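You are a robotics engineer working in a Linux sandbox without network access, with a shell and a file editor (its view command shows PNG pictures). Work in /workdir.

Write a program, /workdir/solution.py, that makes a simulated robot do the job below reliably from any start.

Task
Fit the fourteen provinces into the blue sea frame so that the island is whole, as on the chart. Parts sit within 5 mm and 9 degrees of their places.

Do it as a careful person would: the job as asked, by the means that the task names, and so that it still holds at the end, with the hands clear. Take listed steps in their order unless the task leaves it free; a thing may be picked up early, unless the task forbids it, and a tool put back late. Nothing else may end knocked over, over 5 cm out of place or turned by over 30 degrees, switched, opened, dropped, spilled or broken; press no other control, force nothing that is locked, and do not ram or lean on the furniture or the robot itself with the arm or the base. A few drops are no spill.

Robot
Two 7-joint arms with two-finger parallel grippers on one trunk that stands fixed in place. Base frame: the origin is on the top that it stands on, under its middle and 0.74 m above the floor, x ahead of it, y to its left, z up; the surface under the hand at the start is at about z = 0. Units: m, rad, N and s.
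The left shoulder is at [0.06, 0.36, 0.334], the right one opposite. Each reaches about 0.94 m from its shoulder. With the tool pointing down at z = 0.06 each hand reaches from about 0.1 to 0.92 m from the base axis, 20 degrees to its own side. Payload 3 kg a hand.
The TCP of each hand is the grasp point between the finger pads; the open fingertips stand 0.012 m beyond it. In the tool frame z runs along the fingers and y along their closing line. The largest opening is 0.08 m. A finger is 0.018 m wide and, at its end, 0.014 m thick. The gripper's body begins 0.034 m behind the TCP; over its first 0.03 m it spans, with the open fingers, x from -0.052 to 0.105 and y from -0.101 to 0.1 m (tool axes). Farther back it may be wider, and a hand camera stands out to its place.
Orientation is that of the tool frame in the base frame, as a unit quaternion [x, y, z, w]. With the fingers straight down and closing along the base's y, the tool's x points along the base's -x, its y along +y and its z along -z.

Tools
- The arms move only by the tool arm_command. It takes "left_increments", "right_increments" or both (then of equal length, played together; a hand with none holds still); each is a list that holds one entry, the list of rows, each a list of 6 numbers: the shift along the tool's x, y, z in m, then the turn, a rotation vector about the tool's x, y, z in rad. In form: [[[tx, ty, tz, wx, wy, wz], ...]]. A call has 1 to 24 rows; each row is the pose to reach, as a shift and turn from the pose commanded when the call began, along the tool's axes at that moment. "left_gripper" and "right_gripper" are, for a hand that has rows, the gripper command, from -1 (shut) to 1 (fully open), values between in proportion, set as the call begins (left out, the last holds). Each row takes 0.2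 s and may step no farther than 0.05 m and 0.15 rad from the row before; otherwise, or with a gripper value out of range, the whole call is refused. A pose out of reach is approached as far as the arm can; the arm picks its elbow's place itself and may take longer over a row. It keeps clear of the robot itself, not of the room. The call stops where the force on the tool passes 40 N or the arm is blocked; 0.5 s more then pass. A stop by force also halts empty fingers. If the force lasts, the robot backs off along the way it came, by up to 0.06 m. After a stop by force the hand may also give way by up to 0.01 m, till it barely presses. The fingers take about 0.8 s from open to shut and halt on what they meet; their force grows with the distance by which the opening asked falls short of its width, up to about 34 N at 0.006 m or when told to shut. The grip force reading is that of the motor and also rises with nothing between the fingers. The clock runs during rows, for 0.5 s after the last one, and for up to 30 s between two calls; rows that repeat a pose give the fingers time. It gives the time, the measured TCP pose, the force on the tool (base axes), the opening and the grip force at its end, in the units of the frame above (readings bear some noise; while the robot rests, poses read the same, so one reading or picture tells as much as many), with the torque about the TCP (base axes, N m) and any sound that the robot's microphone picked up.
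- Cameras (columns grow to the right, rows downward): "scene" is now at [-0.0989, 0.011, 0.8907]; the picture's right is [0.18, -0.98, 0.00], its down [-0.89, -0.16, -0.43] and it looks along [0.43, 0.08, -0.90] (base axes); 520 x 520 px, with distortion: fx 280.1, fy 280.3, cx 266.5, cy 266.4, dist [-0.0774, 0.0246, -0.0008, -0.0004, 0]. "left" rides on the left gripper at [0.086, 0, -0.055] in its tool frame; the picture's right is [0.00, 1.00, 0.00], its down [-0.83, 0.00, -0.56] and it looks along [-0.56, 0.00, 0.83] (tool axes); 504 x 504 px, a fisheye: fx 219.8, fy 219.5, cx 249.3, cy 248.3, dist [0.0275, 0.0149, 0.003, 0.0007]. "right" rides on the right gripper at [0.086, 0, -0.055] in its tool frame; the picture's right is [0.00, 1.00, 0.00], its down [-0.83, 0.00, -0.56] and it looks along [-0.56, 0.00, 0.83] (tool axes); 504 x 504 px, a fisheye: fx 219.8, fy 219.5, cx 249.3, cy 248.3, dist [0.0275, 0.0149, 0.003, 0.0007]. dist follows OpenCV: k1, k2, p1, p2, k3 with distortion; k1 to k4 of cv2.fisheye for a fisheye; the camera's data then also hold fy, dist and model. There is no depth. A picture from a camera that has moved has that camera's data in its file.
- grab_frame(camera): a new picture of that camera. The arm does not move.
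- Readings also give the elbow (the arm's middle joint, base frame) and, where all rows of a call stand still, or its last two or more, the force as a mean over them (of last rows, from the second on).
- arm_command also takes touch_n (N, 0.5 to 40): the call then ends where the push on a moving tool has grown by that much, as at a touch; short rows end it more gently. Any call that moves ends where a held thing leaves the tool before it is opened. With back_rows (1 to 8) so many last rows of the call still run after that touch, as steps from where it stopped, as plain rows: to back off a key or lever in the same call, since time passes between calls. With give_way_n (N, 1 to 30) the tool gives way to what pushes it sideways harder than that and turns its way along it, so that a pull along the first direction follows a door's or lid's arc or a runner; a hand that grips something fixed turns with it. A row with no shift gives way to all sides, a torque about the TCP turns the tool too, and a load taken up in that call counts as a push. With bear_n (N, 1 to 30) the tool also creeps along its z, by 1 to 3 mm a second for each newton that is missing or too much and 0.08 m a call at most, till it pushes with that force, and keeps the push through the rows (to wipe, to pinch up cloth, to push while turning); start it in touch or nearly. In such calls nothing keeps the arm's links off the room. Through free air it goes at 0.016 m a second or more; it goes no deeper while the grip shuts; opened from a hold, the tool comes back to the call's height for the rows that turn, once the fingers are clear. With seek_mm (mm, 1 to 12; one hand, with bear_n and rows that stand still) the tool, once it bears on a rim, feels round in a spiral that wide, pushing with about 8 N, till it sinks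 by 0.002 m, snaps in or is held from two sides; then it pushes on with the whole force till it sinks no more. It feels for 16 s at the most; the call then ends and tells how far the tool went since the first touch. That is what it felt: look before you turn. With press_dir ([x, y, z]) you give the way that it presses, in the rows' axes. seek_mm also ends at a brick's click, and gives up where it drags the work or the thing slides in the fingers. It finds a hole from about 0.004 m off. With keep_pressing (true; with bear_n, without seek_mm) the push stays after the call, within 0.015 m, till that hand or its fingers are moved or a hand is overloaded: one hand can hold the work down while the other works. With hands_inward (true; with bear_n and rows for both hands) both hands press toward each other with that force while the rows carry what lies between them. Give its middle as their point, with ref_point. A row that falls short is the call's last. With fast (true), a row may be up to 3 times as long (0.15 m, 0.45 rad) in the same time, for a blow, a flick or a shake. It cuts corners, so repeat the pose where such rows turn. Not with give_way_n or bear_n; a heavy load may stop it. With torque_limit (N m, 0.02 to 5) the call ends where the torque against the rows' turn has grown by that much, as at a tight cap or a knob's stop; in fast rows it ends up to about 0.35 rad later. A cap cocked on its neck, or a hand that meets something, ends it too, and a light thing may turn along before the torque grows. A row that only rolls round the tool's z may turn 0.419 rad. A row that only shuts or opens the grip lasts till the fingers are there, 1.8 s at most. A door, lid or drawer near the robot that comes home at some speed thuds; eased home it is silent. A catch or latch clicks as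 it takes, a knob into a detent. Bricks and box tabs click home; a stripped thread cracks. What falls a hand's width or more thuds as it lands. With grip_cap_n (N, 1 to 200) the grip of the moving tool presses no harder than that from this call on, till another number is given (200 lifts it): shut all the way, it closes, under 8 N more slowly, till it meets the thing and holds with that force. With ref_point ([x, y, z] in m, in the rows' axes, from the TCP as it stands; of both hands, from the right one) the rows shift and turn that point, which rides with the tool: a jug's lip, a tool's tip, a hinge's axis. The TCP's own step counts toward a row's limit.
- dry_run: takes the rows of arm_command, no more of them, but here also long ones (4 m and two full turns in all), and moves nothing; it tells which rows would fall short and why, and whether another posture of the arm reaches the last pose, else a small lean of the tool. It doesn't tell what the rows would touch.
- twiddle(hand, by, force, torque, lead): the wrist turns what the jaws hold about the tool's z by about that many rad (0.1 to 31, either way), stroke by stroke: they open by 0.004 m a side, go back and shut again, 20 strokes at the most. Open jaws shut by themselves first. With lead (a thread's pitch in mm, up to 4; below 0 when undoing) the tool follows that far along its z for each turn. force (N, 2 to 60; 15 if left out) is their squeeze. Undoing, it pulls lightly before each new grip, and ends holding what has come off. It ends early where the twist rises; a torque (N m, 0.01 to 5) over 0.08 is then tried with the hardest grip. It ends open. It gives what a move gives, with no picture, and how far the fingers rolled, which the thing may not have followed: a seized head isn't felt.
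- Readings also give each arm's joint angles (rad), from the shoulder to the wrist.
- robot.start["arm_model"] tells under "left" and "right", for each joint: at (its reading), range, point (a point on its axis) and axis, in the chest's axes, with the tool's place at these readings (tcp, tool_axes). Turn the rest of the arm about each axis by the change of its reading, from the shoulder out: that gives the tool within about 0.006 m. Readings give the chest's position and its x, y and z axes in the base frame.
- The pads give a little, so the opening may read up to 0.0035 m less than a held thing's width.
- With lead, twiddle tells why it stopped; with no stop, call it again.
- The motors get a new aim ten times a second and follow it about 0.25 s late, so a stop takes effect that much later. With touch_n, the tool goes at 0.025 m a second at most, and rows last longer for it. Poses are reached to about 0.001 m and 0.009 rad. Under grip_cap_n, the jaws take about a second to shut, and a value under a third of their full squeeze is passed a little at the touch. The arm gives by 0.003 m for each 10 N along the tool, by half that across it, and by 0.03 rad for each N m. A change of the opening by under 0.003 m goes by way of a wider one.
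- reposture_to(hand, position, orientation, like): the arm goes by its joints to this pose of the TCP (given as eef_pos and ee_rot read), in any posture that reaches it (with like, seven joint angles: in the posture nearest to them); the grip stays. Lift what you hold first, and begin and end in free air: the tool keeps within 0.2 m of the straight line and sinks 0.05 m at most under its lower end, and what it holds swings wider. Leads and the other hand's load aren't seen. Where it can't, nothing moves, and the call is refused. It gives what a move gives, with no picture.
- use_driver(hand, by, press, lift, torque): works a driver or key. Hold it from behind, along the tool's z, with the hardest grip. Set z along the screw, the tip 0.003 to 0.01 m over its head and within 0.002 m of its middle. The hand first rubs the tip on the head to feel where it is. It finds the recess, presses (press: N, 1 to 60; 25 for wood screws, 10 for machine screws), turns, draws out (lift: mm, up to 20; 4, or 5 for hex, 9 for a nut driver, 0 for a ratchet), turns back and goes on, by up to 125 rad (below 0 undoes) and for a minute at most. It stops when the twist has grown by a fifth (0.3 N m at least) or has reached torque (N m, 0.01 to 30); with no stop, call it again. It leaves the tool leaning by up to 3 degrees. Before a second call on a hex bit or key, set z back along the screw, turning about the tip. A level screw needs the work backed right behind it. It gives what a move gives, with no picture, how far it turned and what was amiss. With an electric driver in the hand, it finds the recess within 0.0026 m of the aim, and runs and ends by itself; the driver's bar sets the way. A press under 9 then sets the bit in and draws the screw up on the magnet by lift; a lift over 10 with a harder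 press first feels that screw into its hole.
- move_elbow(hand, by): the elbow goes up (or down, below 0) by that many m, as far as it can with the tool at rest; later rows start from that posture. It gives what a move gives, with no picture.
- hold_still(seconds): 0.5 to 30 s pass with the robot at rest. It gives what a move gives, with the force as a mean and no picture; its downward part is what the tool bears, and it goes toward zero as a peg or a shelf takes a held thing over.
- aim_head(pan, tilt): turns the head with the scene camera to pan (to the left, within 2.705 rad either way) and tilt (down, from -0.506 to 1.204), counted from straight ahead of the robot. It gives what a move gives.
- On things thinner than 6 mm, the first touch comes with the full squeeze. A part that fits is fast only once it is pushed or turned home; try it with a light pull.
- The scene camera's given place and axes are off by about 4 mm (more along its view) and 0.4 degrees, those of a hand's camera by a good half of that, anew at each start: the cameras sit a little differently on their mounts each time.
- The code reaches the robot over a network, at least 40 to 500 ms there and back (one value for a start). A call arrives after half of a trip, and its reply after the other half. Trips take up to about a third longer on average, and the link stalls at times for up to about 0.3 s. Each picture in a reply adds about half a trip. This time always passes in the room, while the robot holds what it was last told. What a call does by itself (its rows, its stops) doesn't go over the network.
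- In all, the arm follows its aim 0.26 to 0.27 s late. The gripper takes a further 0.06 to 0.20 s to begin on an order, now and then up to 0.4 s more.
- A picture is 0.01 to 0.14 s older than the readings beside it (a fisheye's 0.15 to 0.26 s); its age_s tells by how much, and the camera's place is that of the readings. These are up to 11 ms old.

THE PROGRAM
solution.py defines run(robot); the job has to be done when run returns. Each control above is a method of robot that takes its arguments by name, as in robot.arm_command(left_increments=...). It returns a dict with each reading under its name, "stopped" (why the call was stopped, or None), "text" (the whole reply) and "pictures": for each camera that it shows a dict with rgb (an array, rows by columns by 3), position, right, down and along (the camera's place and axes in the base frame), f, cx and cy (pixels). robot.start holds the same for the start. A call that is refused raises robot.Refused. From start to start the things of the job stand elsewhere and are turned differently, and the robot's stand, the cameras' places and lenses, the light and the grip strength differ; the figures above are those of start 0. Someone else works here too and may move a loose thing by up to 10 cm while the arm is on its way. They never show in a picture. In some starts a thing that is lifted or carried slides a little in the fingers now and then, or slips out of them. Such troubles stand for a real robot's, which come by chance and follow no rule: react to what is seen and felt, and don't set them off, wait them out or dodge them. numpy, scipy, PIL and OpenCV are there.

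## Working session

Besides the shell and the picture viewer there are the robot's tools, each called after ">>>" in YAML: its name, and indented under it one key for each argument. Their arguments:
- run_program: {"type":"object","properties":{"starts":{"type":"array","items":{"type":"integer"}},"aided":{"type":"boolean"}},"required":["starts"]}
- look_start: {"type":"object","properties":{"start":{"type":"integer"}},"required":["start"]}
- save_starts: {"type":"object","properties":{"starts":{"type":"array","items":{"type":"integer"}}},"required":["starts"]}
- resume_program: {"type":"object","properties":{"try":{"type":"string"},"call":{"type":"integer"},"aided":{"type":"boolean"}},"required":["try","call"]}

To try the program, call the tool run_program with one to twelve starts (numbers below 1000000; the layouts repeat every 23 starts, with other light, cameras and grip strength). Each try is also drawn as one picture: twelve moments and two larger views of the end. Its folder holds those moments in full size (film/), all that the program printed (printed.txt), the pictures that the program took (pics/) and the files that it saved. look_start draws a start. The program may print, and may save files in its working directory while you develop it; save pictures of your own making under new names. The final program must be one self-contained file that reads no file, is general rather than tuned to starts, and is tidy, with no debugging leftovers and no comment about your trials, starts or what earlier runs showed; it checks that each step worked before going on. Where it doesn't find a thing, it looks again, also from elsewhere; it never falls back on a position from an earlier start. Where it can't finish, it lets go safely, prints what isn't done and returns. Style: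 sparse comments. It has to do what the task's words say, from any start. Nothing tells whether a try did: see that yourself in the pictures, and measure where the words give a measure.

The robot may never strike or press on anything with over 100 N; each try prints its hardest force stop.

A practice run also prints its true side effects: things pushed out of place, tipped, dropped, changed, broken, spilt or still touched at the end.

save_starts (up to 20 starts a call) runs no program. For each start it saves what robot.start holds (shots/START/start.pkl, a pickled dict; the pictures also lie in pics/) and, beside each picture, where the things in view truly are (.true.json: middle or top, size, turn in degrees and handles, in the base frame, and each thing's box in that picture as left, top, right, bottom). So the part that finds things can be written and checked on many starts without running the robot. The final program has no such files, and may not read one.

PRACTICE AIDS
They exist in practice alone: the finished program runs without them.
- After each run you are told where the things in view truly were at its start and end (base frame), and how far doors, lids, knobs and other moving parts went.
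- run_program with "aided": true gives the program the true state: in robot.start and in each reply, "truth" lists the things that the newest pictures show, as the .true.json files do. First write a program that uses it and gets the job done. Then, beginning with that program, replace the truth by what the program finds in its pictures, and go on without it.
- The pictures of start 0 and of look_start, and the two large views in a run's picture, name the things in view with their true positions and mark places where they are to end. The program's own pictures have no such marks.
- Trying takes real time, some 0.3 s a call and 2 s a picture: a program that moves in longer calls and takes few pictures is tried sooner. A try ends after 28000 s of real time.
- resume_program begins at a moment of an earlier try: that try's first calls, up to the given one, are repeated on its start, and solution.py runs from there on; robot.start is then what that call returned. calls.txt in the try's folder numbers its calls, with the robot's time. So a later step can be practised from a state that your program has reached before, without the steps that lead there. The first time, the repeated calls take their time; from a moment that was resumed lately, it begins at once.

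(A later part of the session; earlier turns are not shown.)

```bash
cd /workdir; sed -n 1,20p solution.py; sed -n 20,66p solution.py | cut -c1-140; sed -n 66,420p solution.py
```

```text
"""Fits the fourteen provinces of the island puzzle into the sea frame.

The hand cameras find the frame, the chart and the pieces by their outlines. Each piece is taken by its
knob, measured in the hand, and lowered into its place by touch; a piece that no single grip can bring
there is first slid or set down where it is easier to take.
"""
from collections import namedtuple
from contextlib import suppress
from itertools import permutations, product

import cv2
import numpy as np
from scipy.optimize import minimize
from scipy.spatial import ConvexHull, Delaunay
from scipy.spatial.distance import cdist
from scipy.spatial.transform import Rotation

# The puzzle as the chart draws it, in tenths of a mm from the middle of the frame: the coast, and for each
# province its name, knob and outline, in the order that gives each the most room.
COAST = (-1224, -2, -1175, 151, -1083, 260, -957, 333, -828, 383, -738, 429, -695, 492, -678, 602, -656, 709, -583,
COAST = (-1224, -2, -1175, 151, -1083, 260, -957, 333, -828, 383, -738, 429, -695, 492, -678, 602, -656, 709, -583,
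    811, -455, 860, -300, 853, -132, 815, 44, 785, 218, 788, 542, 856, 709, 856, 836, 807, 920, 718, 1016, 524, 1075,
    442, 1146, 361, 1211, 262, 1245, 146, 1251, -4, 1244, -188, 1249, -403, 1231, -518, 1159, -615, 1021, -669, 842,
    -672, 520, -623, 417, -639, 222, -783, 51, -845, -142, -861, -285, -830, -409, -777, -517, -739, -641, -723, -790,
    -718, -969, -697, -1110, -641, -1203, -546, -1244, -425, -1250, -296, -1244, -163)
PROVINCES = [
    ('south-east teal', (1024, -352), (839, -90, 805, -221, 859, -373, 798, -507, 832, -614, 830, -655, 1016, -653,
     1149, -601, 1217, -508, 1232, -399, 1227, -191, 1232, -42, 1067, -52, 984, -125)),
    ('eastern purple', (604, -330), (498, -26, 422, -126, 375, -232, 297, -331, 397, -388, 440, -522, 446, -618, 519,
     -606, 813, -646, 817, -613, 783, -507, 844, -373, 790, -221, 825, -87, 750, -80, 667, -12)),
    ('eastern green', (936, 175), (994, 515, 881, 433, 754, 404, 704, 347, 640, 244, 658, 143, 677, -2, 755, -66, 839,
     -74, 980, -109, 1059, -38, 1235, -27, 1229, 143, 1194, 258, 1134, 348)),
    ('southern red', (149, -553), (-127, -349, -80, -498, -52, -622, -83, -705, 2, -831, 44, -830, 210, -770, 429,
     -611, 427, -527, 384, -396, 285, -341, 222, -314, 137, -314, 4, -380)),
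    ('north-east pink', (633, 618), (295, 640, 365, 493, 478, 492, 589, 365, 691, 355, 748, 417, 874, 447, 992, 534,
     906, 709, 826, 795, 702, 841, 585, 840, 335, 797)),
    ('inland yellow', (396, 204), (69, 255, 128, 130, 306, 3, 414, -115, 492, -13, 663, 1, 628, 251, 686, 343, 585,
     351, 471, 478, 369, 479, 173, 362, 165, 320)),
    ('inland teal', (85, -98), (-63, 191, -72, 97, -125, 3, -209, -83, -147, -155, -110, -222, -132, -332, 2, -365,
     132, -300, 220, -298, 285, -320, 364, -225, 407, -126, 299, -10, 207, 59, 119, 117, 57, 248)),
    ('northern green', (42, 544), (-176, 804, -186, 640, -226, 520, -190, 422, -145, 388, -109, 271, -66, 202, 148,
     320, 165, 380, 263, 428, 349, 489, 278, 638, 317, 791, 220, 770, 42, 768)),
    ('north-west yellow', (-442, 594), (-735, 403, -667, 342, -571, 337, -494, 413, -355, 385, -205, 420, -242, 520,
     -200, 645, -191, 811, -295, 837, -452, 845, -574, 798, -643, 701, -683, 481)),
    ('inland red', (-371, 180), (-689, 190, -647, 105, -581, 29, -475, -28, -383, -27, -313, -6, -225, -72, -138, 11,
     -89, 92, -78, 190, -123, 261, -159, 380, -198, 407, -357, 371, -490, 399, -567, 321, -664, 328)),
    ('southern orange', (-314, -614), (-671, -705, -499, -725, -271, -817, -137, -846, -15, -834, -99, -706, -67,
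     -623, -93, -501, -144, -343, -241, -388, -325, -459, -492, -437, -621, -516, -602, -628)),
    ('western purple', (-438, -233), (-696, -78, -706, -177, -652, -273, -658, -420, -624, -502, -496, -423, -329,
     -446, -248, -377, -146, -330, -124, -224, -159, -162, -232, -85, -317, -20, -396, -42, -486, -41, -588, 16)),
    ('western orange', (-917, 58), (-1228, -178, -1133, -218, -970, -157, -823, -216, -720, -174, -709, -71, -600, 23,
     -706, 175, -677, 334, -752, 401, -958, 314, -1072, 247, -1161, 143, -1209, -8)),
    ('south-west pink', (-921, -438), (-1229, -192, -1235, -298, -1228, -420, -1190, -538, -1102, -628, -964, -682,
     -793, -702, -686, -705, -617, -624, -633, -513, -672, -424, -666, -274, -716, -186, -821, -231, -970, -171,
     -1132, -233))]
FRAME_HALF = np.array([0.1395, 0.0995])
PLATE, TRAY, RIM, KNOB, KNOB_RADIUS, PIECE_RADIUS = 0.008, 0.011, 0.018, 0.019, 0.007, 0.041
CHART_HALF_WIDTH, CHART_DEPTH, CHART_HEIGHT, CHART_LEAN = 0.21, 0.195, 0.27, np.radians(60)
CHART_SCALE, CHART_MIDDLE = 1.307, 0.144
# Logarithms of red and of blue over green, less those of the bare wood.
TINTS = {'wood': (0, 0), 'grey': (-0.24, 0.33), 'sea': (-0.64, 0.5), 'yellow': (-0.07, -0.39),
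         'green': (-0.47, -0.15), 'pink': (0.11, 0.4), 'orange': (0.19, -0.29), 'purple': (0.04, 0.68),
         'red': (0.47, 0.15), 'teal': (-0.73, 0.24)}
COLOURS = list(TINTS)

UP = np.array([0.0, 0.0, 1.0])



def unit(v):
    return v / np.maximum(np.linalg.norm(v, axis=-1, keepdims=True), 1e-12)


def dot(a, b):
    return np.sum(a * b, axis=-1)


def wrap(a):
    return (a + np.pi) % (2 * np.pi) - np.pi


def spin(axis, angle):
    k = np.cross(np.eye(3), axis)
    a = np.asarray(angle, float)[..., None, None]
    return np.eye(3) + np.sin(a) * k + (1 - np.cos(a)) * (k @ k)


def angle_about(axis, a, b):
    return np.arctan2(dot(axis, np.cross(a, b)), dot(a, b))


def hand_axes(yaw, lean=0.0):
    """Fingers down; a positive lean raises the camera's side."""
    return spin(UP, yaw) @ np.diag([-1.0, 1.0, -1.0]) @ spin([0, 1, 0], lean)


def rigid(R, p):
    T = np.eye(4)
    T[:3, :3], T[:3, 3] = R, p
    return T


def level(x, y, z, yaw):
    return rigid(spin(UP, yaw), [x, y, z])


def nudge(v):
    return rigid(Rotation.from_rotvec(v[3:]).as_matrix(), v[:3])


def turn_of(R):
    return Rotation.from_matrix(R).as_rotvec()


def raised(T, dz):
    return rigid(T[:3, :3], T[:3, 3] + dz * UP)


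def apply(T, points):
    return points @ T[:3, :3].T + T[:3, 3]


def yaw_of(T):
    return np.arctan2(T[1, 0] - T[0, 1], T[0, 0] + T[1, 1])


def tilt_of(T):
    return np.arccos(min(T[2, 2], 1.0))


def apart(A, B):
    """Distance and angle between two poses."""
    return np.linalg.norm(A[:3, 3] - B[:3, 3]), np.linalg.norm(turn_of(A[:3, :3].T @ B[:3, :3]))


inv = np.linalg.inv

# The right arm, stretched upward, as rods (link, end, end, radius) in mm from its foot.
ARM_RODS = [
    (0, (7, 7, 0), (7, 7, 180), 70), (0, (0, -22, -5), (0, 22, -5), 58), (0, (-50, 0, 40), (-100, 0, 10), 74),
    (1, (0, 0, 170), (0, 0, 200), 56), (1, (0, -15, 230), (0, -72, 334), 56), (1, (0, -36, 334), (0, 0, 334), 56),
    (2, (0, 36, 334), (0, 72, 334), 56), (2, (0, 60, 365), (0, 10, 446), 56), (2, (0, 0, 480), (0, 0, 520), 56),
    (3, (0, 0, 555), (82, 56, 650), 57), (4, (82, 0, 650), (82, -56, 650), 57), (4, (55, -40, 685), (0, 0, 750), 57),
    (5, (0, 0, 785), (0, 0, 825), 57), (5, (0, 55, 865), (0, 85, 990), 40), (5, (0, 80, 1034), (0, 40, 1034), 50),
    (6, (0, 0, 1034), (-44, 0, 1034), 48), (6, (-88, 0, 995), (-88, 0, 1060), 46),
    (7, (-88, 0, 1085), (-88, 0, 1100), 45)]
# The hand, in mm along the tool's axes; the fingers come last.
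HAND_RODS = [
    ((0, -77, -58), (0, 77, -58), 25), ((0, -77, -82), (0, 77, -82), 26), ((0, -65, -118), (0, 65, -118), 28),
    ((-10, 90, -46), (10, 90, -46), 12), ((-10, -90, -46), (10, -90, -46), 12),
    ((-40, -5, -55), (-40, 5, -55), 13), ((-40, -5, -71), (-40, 5, -71), 13),
    ((88, 0, -66), (88, 0, -66), 19), ((40, 0, -90), (65, 0, -78), 10)]
FINGER_RODS = [((0, 23, -1), (0, 35, -24), 11), ((0, -23, -1), (0, -35, -24), 11)]
MAST_RODS = [((0, 0, 10), (0, 0, 70), 36), ((-15, 0, 110), (-150, 0, 850), 30), ((-110, 0, 900), (-110, 0, 900), 90)]
BODY_MARGIN, CHART_MARGIN, CRUISE_FLOOR = 0.03, 0.02, 0.043


def beads(a, b, radius):
    count = int(np.ceil(np.linalg.norm(np.subtract(b, a)) / (0.8 * radius))) + 1
    return np.c_[np.linspace(a, b, count), np.full(count, radius)] / 1000


MAST = np.vstack([beads(*rod) for rod in MAST_RODS])


def on_frame(frame, points, margin=0.0):
    return (np.abs(apply(inv(frame), points)[..., :2]) < FRAME_HALF + margin).all(-1)


class Room:
    """What the arms have to keep clear of, as far as it has been seen."""

    def __init__(self):
        self.chart, self.frame, self.span, self.knobs = None, None, None, np.zeros((0, 3))
        self.wall = 0.68

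    def floor(self, p):
        return 0.006 + (RIM if self.frame is None else np.where(on_frame(self.frame, p, 0.025), RIM, PLATE))

    def distance(self, p):
        if self.chart is None:
            return np.minimum(p[..., 2] - CHART_HEIGHT + np.maximum(0.4 - p[..., 0], 0), self.wall + 0.05 - p[..., 0])
        x, y, z = np.moveaxis(apply(inv(self.chart), p), -1, 0)
        face = np.maximum(-y * np.sin(CHART_LEAN) + z * np.cos(CHART_LEAN), z - CHART_HEIGHT)
        side = np.abs(x) - CHART_HALF_WIDTH
        # Beside the pieces, the chart's row of the table may hold other tall things.
        if self.span is not None:
            side = np.minimum(side, np.minimum(p[..., 1] - self.span[0], self.span[1] - p[..., 1]))
        wedge = np.hypot(np.maximum(face, 0), np.maximum(side, 0)) + np.minimum(np.maximum(face, side), 0)
        return np.minimum(wedge, self.wall + CHART_MARGIN - p[..., 0] - 0.1 * z)


class Chain:
    """Kinematics and clearances of one arm."""

    def __init__(self, model, chest, room):
        axis = unit(np.array(model['axis'], float))
        point = np.array(model['point']) + chest
        tcp, tool = np.array(model['tcp']) + chest, np.array(model['tool_axes']).T
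        for i in range(7):
            back = spin(axis[i], -model['at'][i])
            axis[i + 1:] = axis[i + 1:] @ back.T
            point[i + 1:] = (point[i + 1:] - point[i]) @ back.T + point[i]
            tcp, tool = back @ (tcp - point[i]) + point[i], back @ tool
        self.axis, self.point, self.tcp, self.tool = np.round(axis), point, tcp, np.round(tool)
        self.low, self.high = np.array(model['range']).T + [[0.025], [-0.025]]
        self.foot = point[0] * [1, 1, 0]
        self.outward = np.sign(self.foot[1])
        self.room, self.others, self.rng = room, MAST, np.random.default_rng(0)
        parts = [(k, beads(*rod) * [1, -self.outward, 1, 1] + [*self.foot, 0]) for k, *rod in ARM_RODS]
        parts += [(k, beads(*rod) + [*tcp, 0]) for k, rods in ((7, HAND_RODS), (8, FINGER_RODS)) for rod in rods]
        self.link = np.concatenate([[k] * len(b) for k, b in parts])
        shape = np.vstack([b for _, b in parts])
        self.centre, self.radius = shape[:, :3], shape[:, 3]

    def links(self, q):
        R, t = [np.broadcast_to(np.eye(3), q.shape[:-1] + (3, 3))], [np.zeros(q.shape[:-1] + (3,))]
        for i in range(7):
            turned = R[-1] @ spin(self.axis[i], q[..., i])
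            t.append(t[-1] + (R[-1] - turned) @ self.point[i])
            R.append(turned)
        return R, t

    def forward(self, q):
        R, t = self.links(q)
        return R[7] @ self.tool, R[7] @ self.tcp + t[7]

    def balls(self, q):
        R, t = self.links(q)
        return np.concatenate([self.centre[self.link == k] @ np.swapaxes(R[min(k, 7)], -1, -2)
                               + t[min(k, 7)][..., None, :] for k in range(9)], -2)

    def slack(self, q, floor=None):
        """Room to spare for each posture; with floor, the fingers too must stay above that height."""
        if len(q) > 400:
            return np.concatenate([self.slack(q[i:i + 400], floor) for i in range(0, len(q), 400)])
        balls, r = self.balls(q), self.radius
        far, wrist, trunk, body = self.link >= 3, self.link >= 5, self.link <= 2, (self.link >= 5) & (self.link < 8)
        a, b = balls[:, wrist], balls[:, trunk]
        squares = dot(a, a)[:, :, None] + dot(b, b)[:, None] - 2 * a @ np.swapaxes(b, 1, 2)
        own = (np.sqrt(np.maximum(squares, 0)) - r[trunk]).min(2) - r[wrist]
        rest = (cdist(balls[:, far].reshape(-1, 3), self.others[:, :3]) - self.others[:, 3]).min(1)
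        height = balls[..., 2] - r
        gaps = [own - BODY_MARGIN, rest.reshape(len(q), -1) - r[far] - BODY_MARGIN,
                self.room.distance(balls[:, far]) - r[far] - CHART_MARGIN,
                balls[:, far, 0] - r[far] + 0.3, height[:, far & (self.link < 7)] - 0.07,
                3 * (height[:, body] - self.room.floor(balls[:, body]) if floor is None else height[:, wrist] - floor),
                np.minimum(q - self.low, self.high - q) / 4]
        if len(self.room.knobs):
            near = cdist(balls[:, body].reshape(-1, 3), self.room.knobs).min(1)
            gaps.append(3 * (near.reshape(len(q), -1) - r[body] - 0.013))
        return np.min([g.min(1) for g in gaps], 0)

    def postures(self, R, p, swings):
        """The arm's postures (..., swing, 8, 7) for tool poses, nan where there is none.

        A swing turns the wrist about the tool's axis, away from the line to the arm's foot.
        """
        inward = np.einsum('...ij,...i->...j', R, (self.foot - p) * [1, 1, 0])
        q7 = wrap(-self.axis[6, 2] * np.arctan2(inward[..., 1], inward[..., 0])[..., None] + swings)
        link6 = (R @ self.tool.T)[..., None, :, :] @ spin(self.axis[6], -q7)
        a6, a7 = link6[..., 1], link6[..., 2]
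        span = (p - self.point[0])[..., None, :] + link6 @ (self.point[4] - self.tcp)
        upper, fore = self.point[3] - self.point[0], self.point[4] - self.point[3]
        bend = (dot(span, span) - upper @ upper - fore @ fore) / (2 * np.linalg.norm(upper) * np.linalg.norm(fore))
        found = []
        with np.errstate(invalid='ignore'):
            q4 = np.arccos(bend) + angle_about(self.axis[3], fore, upper)
            rise = (spin(self.axis[3], -q4) @ upper + fore)[..., 2]
            flat = span - a6 * dot(span, a6)[..., None]
            off = np.arccos(rise / np.linalg.norm(flat, axis=-1))[..., None]
            for side in (1, -1):
                a5 = unit(flat) * np.cos(off) + side * np.cross(a6, unit(flat)) * np.sin(off)
                a4 = unit(np.cross(span, a5))
                a3 = a5 * np.cos(q4)[..., None] - np.cross(a4, a5) * np.sin(q4)[..., None]
                for a2 in (unit(np.cross(UP, a3)), unit(np.cross(a3, UP))):
                    q = np.stack([np.arctan2(-a2[..., 0], a2[..., 1]), angle_about(a2, UP, a3), angle_about(a3, a2, a4),
                                  q4, angle_about(a5, a4, a6), angle_about(a6, a5, a7)], -1) * self.axis[:6].sum(1)
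                    found += [np.concatenate([q, last[..., None]], -1) for last in (q7, q7 - 2 * np.pi)]
            q = np.stack(found, -2)
            q[~((q > self.low) & (q < self.high)).all(-1) | (np.abs(q[..., 2]) > 2.0)] = np.nan
        return q

    def settle(self, q, T, rows=slice(None)):
        """The posture nearest to q that has the tool at a pose, in the given rows of the pose's error."""
        for _ in range(12):
            turns, shifts = self.links(q)
            now = turns[7] @ self.tcp + shifts[7]
            error = np.r_[T[:3, 3] - now, turn_of(T[:3, :3] @ (turns[7] @ self.tool).T)][rows]
            if np.abs(error).max() < 1e-4:
                return q
            axes = np.array([turns[i] @ self.axis[i] for i in range(7)])
            pivots = np.array([turns[i] @ self.point[i] + shifts[i] for i in range(7)])
            ease = np.clip(np.minimum(q - self.low, self.high - q) / 0.15, 0.05, 1)
            J = np.hstack([np.cross(axes, now - pivots), axes]).T[rows] * ease
            q = q + ease * (J.T @ np.linalg.solve(J @ J.T + 1e-6 * np.eye(len(J)), error))
        return None

    def at(self, q):
        return rigid(*self.forward(q))

    def hover(self, q, low, high, least):
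        """From a posture at a low pose, one at a high pose from which the way down is clear; else None."""
        over = self.settle(q, high)
        back = None if over is None else self.settle(over, low)
        return over if back is not None and self.slack(np.array([over, back])).min() > least else None

    def levelled(self, q, load, height):
        """A posture near q with the tool at a height, and with the load, if there is one, level."""
        T = self.at(q)
        if load is not None:
            T = level(0, 0, 0, yaw_of(T @ load)) @ inv(load)
        return self.settle(q, rigid(T[:3, :3], height * UP), [2] if load is None else [2, 3, 4])

    def leg(self, a, b, load, depth=4):
        """Postures after a up to b, between which straight joint moves keep the tool's height; or None."""
        middle, height = (a + b) / 2, (self.at(a)[2, 3] + self.at(b)[2, 3]) / 2
        T = self.at(middle)
        sag = height - T[2, 3]
        steady = load is None or sag > -0.012 and tilt_of(T @ load) < 0.12
        kept = steady and sag < 0.004 + 0.15 * max(height - 0.09, 0)
        if kept and np.abs(b - a)[:6].max() < 1.0:
            return [b]
        middle = self.levelled(middle, load, height) if not kept else middle
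        if middle is None or depth == 0:
            return None
        halves = self.leg(a, middle, load, depth - 1), self.leg(middle, b, load, depth - 1)
        return halves[0] + halves[1] if all(halves) else None

    def route(self, start, goal, load, tries):
        """Postures from start to goal with clear straight joint moves between them, or None."""
        floor = CRUISE_FLOOR + (0 if load is None else PLATE)
        least = min(0.004, self.slack(np.array([start, goal]), floor).min() - 0.003)

        def clear(a, b):
            path = self.leg(a, b, load) or []
            steps = [np.linspace(p, q, int(np.abs(q - p).max() / 0.04) + 2) for p, q in zip([a] + path, path)]
            return path if path and self.slack(np.vstack(steps), floor).min() >= least else None
        if path := clear(start, goal):
            return path
        low = np.maximum(np.minimum(start, goal) - 0.9, self.low)
        high = np.minimum(np.maximum(start, goal) + 0.9, self.high)
        trees = [[[start]], [[goal]]]
        for turn in range(tries):
            aim, tips = self.rng.uniform(low, high), []
            for tree, stride in ((trees[turn % 2], 0.6), (trees[1 - turn % 2], np.inf)):
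                branch = min(tree, key=lambda b: np.linalg.norm(b[-1] - aim))
                aim = branch[-1] + (aim - branch[-1]) * min(1, stride / np.linalg.norm(aim - branch[-1]))
                if load is not None and not tips:
                    aim = self.levelled(aim, load, self.at(start)[2, 3])
                if aim is None or not clear(branch[-1], aim):
                    break
                tips.append(branch + [aim])
                tree.append(tips[-1])
            if len(tips) == 2:
                stops, path = tips[turn % 2][1:] + tips[1 - turn % 2][-2::-1], [start]
                while stops:
                    for k in range(len(stops), 0, -1):
                        if part := clear(path[-1], stops[k - 1]):
                            break
                    path, stops = path + (part or stops[:1]), stops[k:]
                return path[1:]
        return None


def solve(residuals, spread, leeway=0.3):
    """Robust least squares on errors in pixels; each unknown is drawn toward zero within its spread."""
    spread = np.asarray(spread, float)
    x, free = np.zeros(len(spread)), np.flatnonzero(spread)
    for scale in [*np.geomspace(leeway, 0.3, 3), 0.3, 0.3]:
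        r = residuals(x)
        J = np.array([(residuals(x + 1e-6 * e) - r) / 1e-6 for e in np.eye(len(x))[free]])
        w, pull = 1 / (scale ** 2 + r ** 2), 1 / spread[free] ** 2
        x[free] -= np.linalg.solve(J * w @ J.T + np.diag(pull), J @ (w * r) + pull * x[free])
    return x


def corners(tenths):
    return np.reshape(tenths, (-1, 2)) / 1e4


def grid(half, step):
    count = int(round(half / step))
    return np.arange(-count, count + 1) * step


def mask_of(polygons, xs, ys):
    image = np.zeros((len(ys), len(xs)), np.uint8)
    cv2.fillPoly(image, [np.round(16 * (p - [xs[0], ys[0]]) / (xs[1] - xs[0])).astype(np.int32) for p in polygons],
                 1, shift=4)
    return image


class Shape:
    """A flat painted face; the paint lies to the left of its outlines."""

    def __init__(self, colour, outlines, step, band):
        self.colour, self.outlines, self.step = COLOURS.index(colour), outlines, step
        points, tangents = [], []
        for outline in outlines:
            for a, b in zip(outline, np.roll(outline, -1, 0)):
                count = max(1, int(np.linalg.norm(b - a) / step) - 1)
                points += [(a + b) / 2 + unit(b - a) * step * (k - (count - 1) / 2) for k in range(count)]
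                tangents += [unit(b - a)] * count
        self.points, self.tangents = (np.c_[v, np.zeros(len(v))] for v in (points, tangents))
        self.river = np.zeros(len(points), bool)
        self.half = np.ceil((np.abs(np.vstack(outlines)).max(0) + band) / step) * step
        fine = mask_of(outlines, *(grid(h, step / 4) for h in self.half))
        inside, outside = (cv2.distanceTransform(m, cv2.DIST_L2, 5)[::4, ::4] * step / 4 for m in (fine, 1 - fine))
        inside, outside = ((d > 0) & (d < band) for d in (inside, outside))
        self.template = np.float32(inside / inside.sum() - outside / outside.sum()) / 2


class Piece(Shape):
    """Its pose is that of the foot of its knob, on the painted face; home and seat are in the frame's axes."""

    def __init__(self, name, knob, outline):
        super().__init__(name.split()[-1], [corners(outline) - corners(knob)], 0.0012, 0.0045)
        self.name, self.home = name, level(*corners(knob)[0], TRAY + PLATE - RIM, 0)
        self.pose, self.trust, self.seat, self.failed, self.detours = None, 0, None, [], 0
        # A river that runs along an edge counts as paint.
        self.river = (name == 'inland red') & (self.points[:, 1] < 0.3 * self.points[:, 0] - 0.008)
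```

```bash
cd /workdir; sed -n 420,900p solution.py
```

```text
        self.river = (name == 'inland red') & (self.points[:, 1] < 0.3 * self.points[:, 0] - 0.008)


SEA = [FRAME_HALF * [[-1, -1], [1, -1], [1, 1], [-1, 1]], corners(COAST)]
FRAME = Shape('sea', SEA, 0.004, 0.012)
CHART = Shape('sea', [outline * CHART_SCALE for outline in SEA], 0.006, 0.018)
CHART_FACE = rigid(spin([1, 0, 0], CHART_LEAN), [0, 0, 0]) @ level(0, CHART_MIDDLE, 0, 0)


class View:
    """A picture of a hand's camera."""

    def __init__(self, picture, gap, tool):
        self.given = rigid(np.array([picture['right'], picture['down'], picture['along']]).T, picture['position'])
        self.focal, self.centre = np.array([picture['f'], picture['fy']]), np.array([picture['cx'], picture['cy']])
        self.bend, self.tool = np.r_[np.array(picture['dist'])[::-1], 1], tool
        self.correct(np.zeros(9))
        rgb = np.float32(picture['rgb'])
        # The pictures' colour is less sharp than their brightness; edges are true only where both are alike.
        grey = cv2.cvtColor(rgb, cv2.COLOR_RGB2GRAY)
        self.rgb = rgb + (cv2.GaussianBlur(grey, (0, 0), 1.0) - grey)[..., None]
        self.clear = self.unhidden(gap)
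        tint = np.log(np.maximum(self.rgb, 0) + 4)
        tint = tint[..., ::2] - tint[..., 1:2]
        wood = np.array([0.3, -0.48])
        for width in (0.25, 0.15, 0.1):
            like = self.clear & (np.linalg.norm(tint - wood, axis=-1) < width)
            if like.any():
                wood = np.median(tint[like], 0)
        self.wood = unit(np.exp([wood[0], 0, wood[1]]))
        self.labels = cdist((tint - wood).reshape(-1, 2), list(TINTS.values())).argmin(1).reshape(grey.shape)

    def correct(self, errors):
        """Allows for the errors of the mount (six), of the focal length and of the picture's centre."""
        self.errors, self.pose = errors, self.given @ nudge(errors[:6])
        self.eye = self.pose[:3, 3]
        return self

    def project(self, points):
        x, y, z = np.moveaxis((points - self.eye) @ self.pose[:3, :3], -1, 0)
        r = np.hypot(x, y) + 1e-9
        angle = np.minimum(np.arctan2(r, z), 1.6)
        scale = angle * np.polyval(self.bend, angle ** 2) / r * (1 + self.errors[6])
        return np.stack([x * scale, y * scale], -1) * self.focal + self.centre + self.errors[7:]

    def unhidden(self, gap):
        """Where neither the lens's rim nor the hand is in the way."""
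        height, width = self.rgb.shape[:2]
        y, x = np.mgrid[:height, :width] - self.centre[::-1, None, None]
        clear = np.uint8((np.hypot(x, y) < 0.485 * width) & (y < 142 - 0.0007 * x ** 2))
        for side in (1, -1):
            for half, inner, outer, ends in ((0.0105, -0.001, 0.0155, (0.013, -0.011)),
                                             (0.013, 0.004, 0.031, (-0.009, -0.04))):
                box = [(a, side * (gap / 2 + b), c) for a in (-half, half) for b in (inner, outer) for c in ends]
                cv2.fillConvexPoly(clear, cv2.convexHull(np.int32(self.project(apply(self.tool, np.array(box))))), 0)
        return cv2.erode(clear, np.ones((5, 5), np.uint8)) > 0

    def sample(self, image, px):
        return cv2.remap(np.float32(image), np.float32(px), None, cv2.INTER_LINEAR)

    def match(self, shape, planes, span):
        """The best fit of a shape's colour among poses, each shifted by up to span in its plane, and its score."""
        paint = np.float32(np.where(self.labels == shape.colour, 1, -1) * self.clear)
        xs, ys = (grid(h + s, shape.step) for h, s in zip(shape.half, np.broadcast_to(span, 2)))
        flat = np.stack(np.meshgrid(xs, ys, [0.0]), -1)[:, :, 0]
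        found, best = None, -1
        for T in planes:
            scores = cv2.matchTemplate(self.sample(paint, self.project(apply(T, flat))), shape.template, cv2.TM_CCORR)
            _, score, _, (i, j) = cv2.minMaxLoc(scores)
            if score > best:
                found, best = T @ level(xs[i] + shape.half[0], ys[j] + shape.half[1], 0, 0), score
        return found, best

    def edges(self, shape, T, reach):
        """Where the paint ends near the outline: its points, their pixels and normals, and how many are in sight."""
        px = self.project(apply(T, shape.points))
        along = unit(self.project(apply(T, shape.points + 1e-4 * shape.tangents)) - px)
        out = along[:, ::-1] * [-1, 1]
        seen = self.sample(self.clear, px[None])[0] > 0.99
        if isinstance(shape, Piece):
            ray = apply(inv(T), self.eye) - shape.points
            for height in np.linspace(0, KNOB, 5):
                seen &= np.linalg.norm((shape.points + ray * height / ray[:, 2:])[:, :2], axis=1) > KNOB_RADIUS + 0.002
        steps = grid(reach + 4, 0.5)
        line = px[:, None] + out[:, None] * steps[:, None]
        tinge = sum(self.sample(self.rgb, line + k * along[:, None]) for k in (-1, 0, 1)) / 3
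        tinge -= (tinge @ self.wood)[..., None] * self.wood
        red, blue = list(TINTS.values())[shape.colour]
        paint = self.wood * np.exp([red, 0, blue])
        amount = tinge @ unit(paint - (paint @ self.wood) * self.wood)
        amount[shape.river] = np.linalg.norm(tinge[shape.river], axis=-1)
        at = np.argmax((amount[:, :-6] - amount[:, 6:])[:, 5:-5], 1) + 8
        near = np.arange(len(px))[:, None], at[:, None] + np.arange(-7, 8)
        high, low = amount[near][:, :3].mean(1), amount[near][:, -3:].mean(1)
        shift = 0.5 * ((amount[near][:, 3:-3] - low[:, None]) / np.maximum(high - low, 1e-6)[:, None] - 0.5).sum(1)
        good = seen & (np.abs(low + 3) < 0.55 * high + 3) & (high - low > 6) & (np.abs(shift) < 0.8)
        return shape.points[good], (px + out * (steps[at] + shift)[:, None])[good], out[good], seen.sum()

    def misfit(self, T, edges):
        return dot(self.project(apply(T, edges[0])) - edges[1], edges[2])

    def level_by(self, shape, T):
        """Corrects the camera's height and tilt by a level shape of known height near T; returns that shape's pose."""
        axes = level(*apply(inv(T), self.eye), 0)
        seen = fit([self], shape, T, [0.01, 0.01, 0.0007, 0.002, 0.002, 0.2], axes, (3, 2))[0]
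        D = inv(T @ axes) @ seen @ axes
        T = T @ axes @ level(*D[:2, 3], 0, yaw_of(D)) @ inv(axes)
        self.pose = T @ inv(seen) @ self.pose
        self.eye = self.pose[:3, 3]
        return T

    def spots(self, colour, height):
        """The middles of the patches of a colour that have about a piece's size, if they lie at that height."""
        xs = grid(min(1.5 * (self.eye[2] - height) + 0.1, 0.5), 0.003)
        flat = np.stack(np.meshgrid(xs + self.eye[0], xs + self.eye[1], [height]), -1)[:, :, 0]
        paint = self.sample((self.labels == colour) & self.clear, self.project(flat)) > 0.5
        _, _, stats, middles = cv2.connectedComponentsWithStats(cv2.dilate(np.uint8(paint), np.ones((2, 2), np.uint8)))
        return [flat[0, 0] + 0.003 * np.r_[m - 0.5, 0] for m, s in zip(middles, stats) if 100 < s[4] < 800]


FLAT, LOOSE = np.array([0.01, 0.01, 0, 0, 0, 0.2]), np.array([0.005, 0.005, 0.003, 0.1, 0.1, 0.1])


def fit(views, shape, T, spread=FLAT, axes=np.eye(4), reaches=(5, 3, 2)):
    """Refines a pose on the outline; also gives the share of the outline in sight that agrees with it."""
    def pose(y):
        return T @ axes @ nudge(y) @ inv(axes)
    x = np.zeros(6)
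    for reach in reaches:
        found = [view.edges(shape, pose(x), reach) for view in views]

        def misfits(y):
            return np.concatenate([view.misfit(pose(y), edges) for view, edges in zip(views, found)])
        x = solve(misfits, spread, max(reach - 5, 0.3))
    return pose(x), np.sum(np.abs(misfits(x)) < 0.6) / max(sum(edges[3] for edges in found), 40)


def turned(T, half, step):
    return [T @ level(0, 0, 0, angle) for angle in grid(half, step)]


def find_frame(view):
    T, score = view.match(FRAME, turned(level(*view.eye[:2], RIM, 0), np.pi, 0.15), 0.35)
    T, score = view.match(FRAME, turned(T, 0.12, 0.03), 0.02)
    return fit([view], FRAME, T)[0] if score > 0.6 else None


def find_chart(view):
    planes = [level(x, view.eye[1], 0, -np.pi / 2) @ CHART_FACE for x in np.arange(0.35, 0.75, 0.02)]
    T, score = view.match(CHART, planes, (0.4, 0))
    for scale in (1, 0.4):
        feet = turned(T @ inv(CHART_FACE), 0.12 * scale, 0.03 * scale)
        planes = [foot @ level(0, y, 0, 0) @ CHART_FACE for foot in feet for y in scale * grid(0.012, 0.004)]
        T, score = view.match(CHART, planes, (0.018, 0))
    return T @ inv(CHART_FACE), score


def find_aslant(view, piece, T):
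    """The pose of a piece near T that may lie on top of others, its score and its share."""
    ray, slopes = (view.eye - T[:3, 3]) / (view.eye[2] - T[2, 3]), np.arange(8) * np.pi / 4
    tilts = [np.eye(3)] + [spin([np.cos(a), np.sin(a), 0], tilt) for a in slopes for tilt in (0.2, 0.45)]
    planes = [rigid(tilt @ spin(UP, yaw_of(T) + turn), T[:3, 3] + ray * (height - T[2, 3]))
              for height in PLATE + np.arange(4) * 0.009 for tilt in tilts for turn in grid(0.1, 0.1)]
    T, score = view.match(piece, planes, 0.015)
    T, share = fit([view], piece, T, LOOSE)
    return T, score, share


def recognise(view, kinds, spot):
    """Which of some pieces lies at a spot: the piece, its pose and the trust in both, 0 if it is none of them."""
    results = []
    for piece in kinds:
        T, score = view.match(piece, turned(level(*spot, 0), np.pi, 0.12), 0.012)
        results.append((score, piece, T))
    score, piece, T = max(results, key=lambda result: result[0])
    T, share = fit([view], piece, T)
    return piece, T, score * share if share > 0.65 and score > 0.42 else 0


def calibrate(views, T):
    """The errors of a camera and the frame's pose from several views of the frame, and the share that agrees."""
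    poses = [fit([view], FRAME, view.match(FRAME, turned(T, 0.8, 0.04), 0.13)[0], LOOSE, reaches=(12, 8, 5, 3))[0]
             for view in views]
    T = level(*poses[-1][:2, 3], RIM, yaw_of(poses[-1]))
    spread = [0.003] * 3 + [0.008] * 3 + [0.003, 0.5, 0.5, *FLAT] + ([3e-5] * 3 + [2e-4] * 3) * len(views)

    def misfits(y):
        return np.concatenate([view.correct(y[:9] + np.r_[own, 0, 0, 0]).misfit(T @ nudge(y[9:15]), edges)
                               for view, own, edges in zip(views, y[15:].reshape(-1, 6), found)])
    for reach in (3, 2):
        found = [view.edges(FRAME, pose, reach) for view, pose in zip(views, poses)]
        x = solve(misfits, spread, 10)
        share = np.sum(np.abs(misfits(x)) < 0.6) / max(sum(edges[3] for edges in found), 40)
        poses = [T @ nudge(x[9:15])] * len(views)
    return x[:9], poses[0], share


def face_down_poses(piece):
    """How a piece can rest on its knob and one edge, with that edge toward -x."""
    outline = piece.outlines[0]
    for *normal, offset in ConvexHull(outline).equations:
        if np.ptp(outline[outline @ normal + offset > -0.001], axis=0).max() > 0.012:
            slope = np.arctan2(KNOB, -offset - KNOB_RADIUS)
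            R = spin([0, 1, 0], np.pi - slope) @ spin(UP, -np.arctan2(normal[1], normal[0]))
            yield rigid(R, [0, 0, -offset * np.sin(slope)])


def find_face_down(views, piece, spot):
    """The pose near a spot at which a piece's bare back best fits the views, and its score."""
    step, reach = 0.0015, 30
    xs, zs = grid(0.12 + reach * step, step), np.arange(40) * step
    edge, plain = np.zeros((2, len(zs), len(xs), len(xs)), np.float32)
    for view in views:
        light = cv2.GaussianBlur(np.log(np.maximum(view.rgb.sum(-1), 0) + 12), (0, 0), 0.7)
        contrast = np.minimum(np.hypot(*np.gradient(light)) / 0.04, 1) * view.clear
        for k, z in enumerate(zs):
            px = view.project(np.stack(np.meshgrid(xs + spot[0], xs + spot[1], [z]), -1)[:, :, 0])
            edge[k] += view.sample(contrast, px)
            plain[k] += view.sample((1 - contrast) * view.clear * (view.labels == 0), px)

    def mean_over(volume, points):
        cells = np.int32(np.round(points / step)) + [reach, reach, 0]
        return np.mean([volume[k, j:j - 2 * reach or None, i:i - 2 * reach or None] for i, j, k in cells], 0) / len(views)
    back, results = piece.points[::3] - PLATE * UP, []
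    for rest, heading in product(face_down_poses(piece), np.arange(72) * np.pi / 36):
        T = level(0, 0, 0, heading) @ rest
        scores = mean_over(edge, apply(T, back)) + mean_over(plain, apply(T, back[::2] * [0.6, 0.6, 1])) - 1
        _, score, _, (i, j) = cv2.minMaxLoc(scores)
        results.append((level(spot[0] + xs[reach + i], spot[1] + xs[reach + j], 0, 0) @ T, score))
    return max(results, key=lambda result: result[1])


# In mm: the gap between painted faces as drawn, and where the wood touches; a turn counts at ARM from the knob.
DRAWN, TOUCHING, ARM = 1.6, 0.8, 30


class Tray:
    """The gaps between the provinces, and to the coast, as linear functions of their shifts from home."""

    def __init__(self, pieces):
        self.pieces = pieces
        knobs = [1000 * piece.home[:2, 3] for piece in pieces] + [np.zeros(2)]
        outlines = [1000 * piece.outlines[0] + knob for piece, knob in zip(pieces, knobs)] + [1000 * SEA[1]]
        gaps, rates = [], []
        for i, j in permutations(range(len(outlines)), 2):
            edge = np.roll(outlines[j], -1, 0) - outlines[j]
            reach = outlines[i][:, None] - outlines[j]
            along = np.clip(dot(reach, edge) / dot(edge, edge), 0, 1)
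            across = reach - along[..., None] * edge
            gap = np.linalg.norm(across, axis=-1)
            facing = (along > 0) & (along < 1) | (gap == gap.min(1, keepdims=True))
            for corner, side in zip(*np.nonzero(facing & (gap < 4))):
                rate, (nx, ny) = np.zeros((len(outlines), 3)), unit(across[corner, side])
                for k, sign in ((i, 1), (j, -1)):
                    x, y = (outlines[i][corner] - knobs[k]) / ARM
                    rate[k] = sign * np.array([nx, ny, x * ny - y * nx])
                gaps.append(gap[corner, side] if gap[corner, side] > 2 else DRAWN)
                rates.append(rate[:-1])
        self.gaps, self.rates = np.array(gaps), np.array(rates)

    def way_in(self, piece):
        """Where in the frame a piece goes down most freely, and where it then leaves most room for those to come."""
        waiting = [k for k, other in enumerate(self.pieces) if other.seat is None and other is not piece]
        waiting.insert(0, self.pieces.index(piece))
        gaps = self.gaps.copy()
        for k, other in enumerate(self.pieces):
            if other.seat is not None:
                D = inv(other.home) @ other.seat
                gaps += self.rates[:, k] @ [1000 * D[0, 3], 1000 * D[1, 3], ARM * yaw_of(D)]
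        open_ = self.rates[:, waiting].any((1, 2))
        gaps, rates = gaps[open_], self.rates[open_][:, waiting]
        involved = rates.any(2)
        later = (involved & (np.cumsum(involved[:, ::-1], 1)[:, ::-1] == 1))[..., None]
        resting, entering = (np.hstack(pair).reshape(len(gaps), -1)
                             for pair in ((rates, 0 * rates), (rates * ~later, rates * later)))

        def cost(x):
            seats, entries = np.split(x, 2)
            risk = np.exp((TOUCHING - gaps - entering @ x) / 0.5)
            squeeze = np.maximum(TOUCHING - 0.2 - gaps - resting @ x, 0)
            pull = np.r_[0.03 * seats, 0.004 * entries]
            return (risk.sum() + 20 * squeeze @ squeeze + pull @ x,
                    -risk @ entering / 0.5 - 40 * squeeze @ resting + 2 * pull)
        limits = np.r_[[2.2, 2.2, 1.2] * len(waiting), [4.5, 4.5, 1.5] * len(waiting)]
        x = minimize(cost, 0 * limits, jac=True, bounds=np.c_[-limits, limits]).x
        seat, entry = x.reshape(2, -1, 3)[:, 0] / [1000, 1000, ARM]
        return [piece.home @ level(dx, dy, 0, turn) for dx, dy, turn in (entry, seat)]


PARK = np.array([-1.57, -0.4, 0, 2.3, 0, 1.24, 0])
CAMERA = np.array([0.086, 0, -0.055])
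SWINGS = np.array([0, 0.12, -0.12, 0.35, -0.35, 0.7, -0.7, 1.1, -1.1, 1.6, -1.6, 2.2, -2.2, 2.7, -2.7, np.pi])


class Blocked(Exception):
    """A step did not go as it should."""


class Hand(Chain):
    """An arm with its gripper and camera; load is the pose of the held piece in the tool's axes."""

    def __init__(self, robot, side, room):
        super().__init__(robot.start['arm_model'][side], np.array(robot.start['chest position']), room)
        self.robot, self.side, self.mate = robot, side, None
        self.errors, self.calibrated, self.load = np.zeros(9), False, None
        self.trail, self.unreached = [], []
        self.read(robot.start)
        self.opening = self.gap

    def read(self, reply):
        self.q, self.force, self.torque, position = (np.array(reply[f'{self.side}_{name}'])
                                                     for name in ('joint angles', 'wrist_force', 'torque', 'eef_pos'))
        self.pose = rigid(Rotation.from_quat(reply[f'{self.side}_ee_rot']).as_matrix(), position)
        self.gap, self.stopped = reply[f'{self.side}_finger_gap'], reply.get('stopped')

    def holds(self):
        return self.load is not None and self.gap > 0.007

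    def mind(self, q):
        """Keeps clear of the other arm in that posture."""
        self.others = np.vstack([MAST, np.c_[self.mate.balls(q), self.mate.radius]])

    def move(self, T, step=0.02, **options):
        """A straight move of the tool; returns whether it ran to its end."""
        D = inv(self.pose) @ T
        shift, turn = D[:3, 3], turn_of(D[:3, :3])
        count = min(int(max(np.linalg.norm(shift) / step, np.linalg.norm(turn) / 0.12)) + 1, 24)
        options[f'{self.side}_increments'] = [[(np.r_[shift, turn] * (k + 1) / count).tolist() for k in range(count)]]
        self.read(self.robot.arm_command(**options))
        return not self.stopped

    def fingers(self, opening):
        if opening != self.opening:
            self.opening = opening
            self.move(self.pose, **{f'{self.side}_gripper': min(opening / 0.04 - 1, 1)})

    def rise(self, height):
        if self.pose[2, 3] < height:
            self.move(raised(self.pose, height - self.pose[2, 3]))

    def assume(self, q, T=None):
        """A move by the joints."""
        T = self.at(q) if T is None else T
        try:
            self.read(self.robot.reposture_to(hand=self.side, position=T[:3, 3].tolist(), like=q.tolist(),
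                                              orientation=Rotation.from_matrix(T[:3, :3]).as_quat().tolist()))
        except self.robot.Refused as refusal:
            raise Blocked(f'the {self.side} arm cannot get there: {refusal}')
        if self.stopped or apart(self.pose, T)[0] > 0.01:
            raise Blocked(f'the {self.side} arm did not arrive: {self.stopped}')

    def posture_at(self, T, least=-0.012):
        q = self.settle(self.q, T)
        if q is None or self.slack(q[None])[0] < least:
            raise Blocked(f'the {self.side} arm has no room')
        return q

    def shift(self, T):
        """A short move by the joints, which is more exact than one by rows."""
        self.assume(self.posture_at(T), T)

    def put(self, T):
        """Brings the load to a pose close by; returns by how much it stays above it."""
        self.shift(T @ inv(self.load))
        return (self.pose @ self.load)[2, 3] - T[2, 3]

    def way_to(self, goal, load):
        """A route; where there is none from here, an empty hand first goes back some of the way it came."""
        back = [self.q] + (self.trail[:-12:-1] if self.load is None else [])
        for k, q in enumerate(back):
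            if path := self.route(q, goal, load, 30 if k else 400):
                return back[1:k + 1] + path
        raise Blocked(f'no clear way for the {self.side} arm')

    def travel(self, goal, tipping=False):
        self.mind(self.mate.q)
        self.unreached.append(goal)
        for _ in range(4):
            path = self.way_to(goal, None if tipping else self.load)
            for k, q in enumerate(path, 1):
                before = self.q
                try:
                    self.assume(q)
                except Blocked:
                    if self.stopped and 'force' in self.stopped:
                        self.assume(before)
                    raise
                self.trail.append(before)
                if k == len(path):
                    self.unreached.pop()
                    return
                if np.abs(np.subtract(*self.balls(np.array([self.q, q]))))[self.link >= 3].max() > 0.05:
                    break
        raise Blocked(f'the {self.side} arm strays from its way')

    def park(self):
        if np.abs(self.q - PARK).max() > 0.3:
            self.travel(PARK)

    def look(self):
        self.read(self.robot.hold_still(seconds=0.5))
        reply = self.robot.grab_frame(camera=self.side)
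        picture = reply['pictures'][self.side]
        return View(picture, self.gap, self.pose).correct(self.errors)

    def choices(self, poses, floor=None, least=0.0):
        """For each pose of the tool, its clear postures and their costs."""
        poses = np.array(poses)
        q = self.postures(poses[:, :3, :3], poses[:, :3, 3], SWINGS).reshape(len(poses), -1, 7)
        owner, column = np.nonzero(~np.isnan(q[..., 0]))
        q = q[owner, column]
        slack = self.slack(q, floor) if len(q) else np.zeros(0)
        cost = (0.25 * np.abs(q[:, 2]) + 0.3 * np.abs(q[:, 4]) + 2 * np.maximum(0.5 - q[:, 5], 0)
                + 2 * np.maximum(0.7 - q[:, 3], 0) + 2.5 * np.exp(-np.maximum(slack, -0.01) / 0.008)
                + sum(4 * (np.abs(q - other)[:, :6].max(1) < 0.4) for other in self.unreached))
        return [(q[mine], cost[mine]) for mine in ((owner == k) & (slack > least) for k in range(len(poses)))]

    def effort(self, a, b):
        return np.abs(a - b) @ [0.3, 0.3, 0.3, 0.3, 0.3, 0.3, 0.12]

    def vantage(self, point, height, yaws):
        """The best posture, and its cost, that has a point in the camera's view from about that height."""
        poses, extra = [], []
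        for pull in (0, 0.1, 0.2, -0.08):
            for yaw in yaws:
                R = hand_axes(yaw, 0.25)
                eye = (point + pull * unit((self.foot - point) * [1, 1, 0])
                       + (height + max(pull, 0) / 2) * (UP - 0.25 * spin(UP, yaw)[:, 0]))
                poses.append(rigid(R, eye - R @ CAMERA))
                extra.append(12 * abs(pull))
        self.mind(PARK)
        options = [(cost + more + self.effort(q, self.q), q)
                   for choice, more in zip(self.choices(poses, CRUISE_FLOOR, 0.006), extra) for q, cost in zip(*choice)]
        return min(options, key=lambda option: option[0], default=(np.inf, None))


ALL_YAWS = np.arange(24) * np.pi / 12
FINGER_ROOM = 0.013
Grip = namedtuple('Grip', 'pose width cost')


def grip_at(yaw, lean, x, y, tips, width, cost):
    """A grip in a thing's axes; x and y count along the turned axes, tips is the height of the fingers' lowest edge."""
    height = tips + 0.012 * np.cos(lean) + 0.009 * abs(np.sin(lean))
    return Grip(rigid(hand_axes(yaw, lean), spin(UP, yaw) @ [x, y, height]), width, cost + max(3 * lean, -4.5 * lean))


def knob_grips(leans, out=0.0, tips=0.0025):
    """Out moves the tool toward the side to which it leans."""
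    return [grip_at(yaw, lean, out * np.sign(lean), 0, tips, 2 * KNOB_RADIUS, 150 * out)
            for yaw in ALL_YAWS for lean in leans]


def plate_presses(piece):
    """Grips of no width: the fingertips bear on the plate near its edge, leaning away from the knob."""
    presses = []
    for yaw, lean in product(ALL_YAWS, (-0.55, -0.45, 0.5, 0.8)):
        points = piece.points @ spin(UP, yaw)
        x, y, _ = points[np.argmax(points[:, 0] * lean)]
        out = abs(x) - 0.005 - 0.009 * np.cos(lean)
        if out - 0.009 * np.cos(lean) > KNOB_RADIUS + 0.001:
            presses.append(grip_at(yaw, lean, out * np.sign(lean) + 0.012 * np.sin(lean), y, 0, 0, 8))
    return presses


def side_grips(outline):
    """Grips across a face-down piece, from its outline in level axes whose x points to its raised side."""
    middle, grips = (outline[outline[:, 1].argmin()] + outline[outline[:, 1].argmax()]) / 2, []
    for yaw, lean in product((0, np.pi), (-0.45, -0.25, 0, 0.3, 0.7, 0.9)):
        R = hand_axes(yaw, lean)
        depth = (outline - middle) @ R[:, 2]
        back = max(0, -depth.min() - 0.028, (0.019 - PLATE - middle[2]) / np.cos(lean))
        if back < 0.012:
            grips.append(Grip(rigid(R, middle - back * R[:, 2]), np.ptp(outline[depth + back < 0.012, 1]), 100 * back))
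    return grips


def rim_grips():
    """Grips on the frame's rim where it is narrowest."""
    grips = []
    for yaw in np.arange(4) * np.pi / 2:
```

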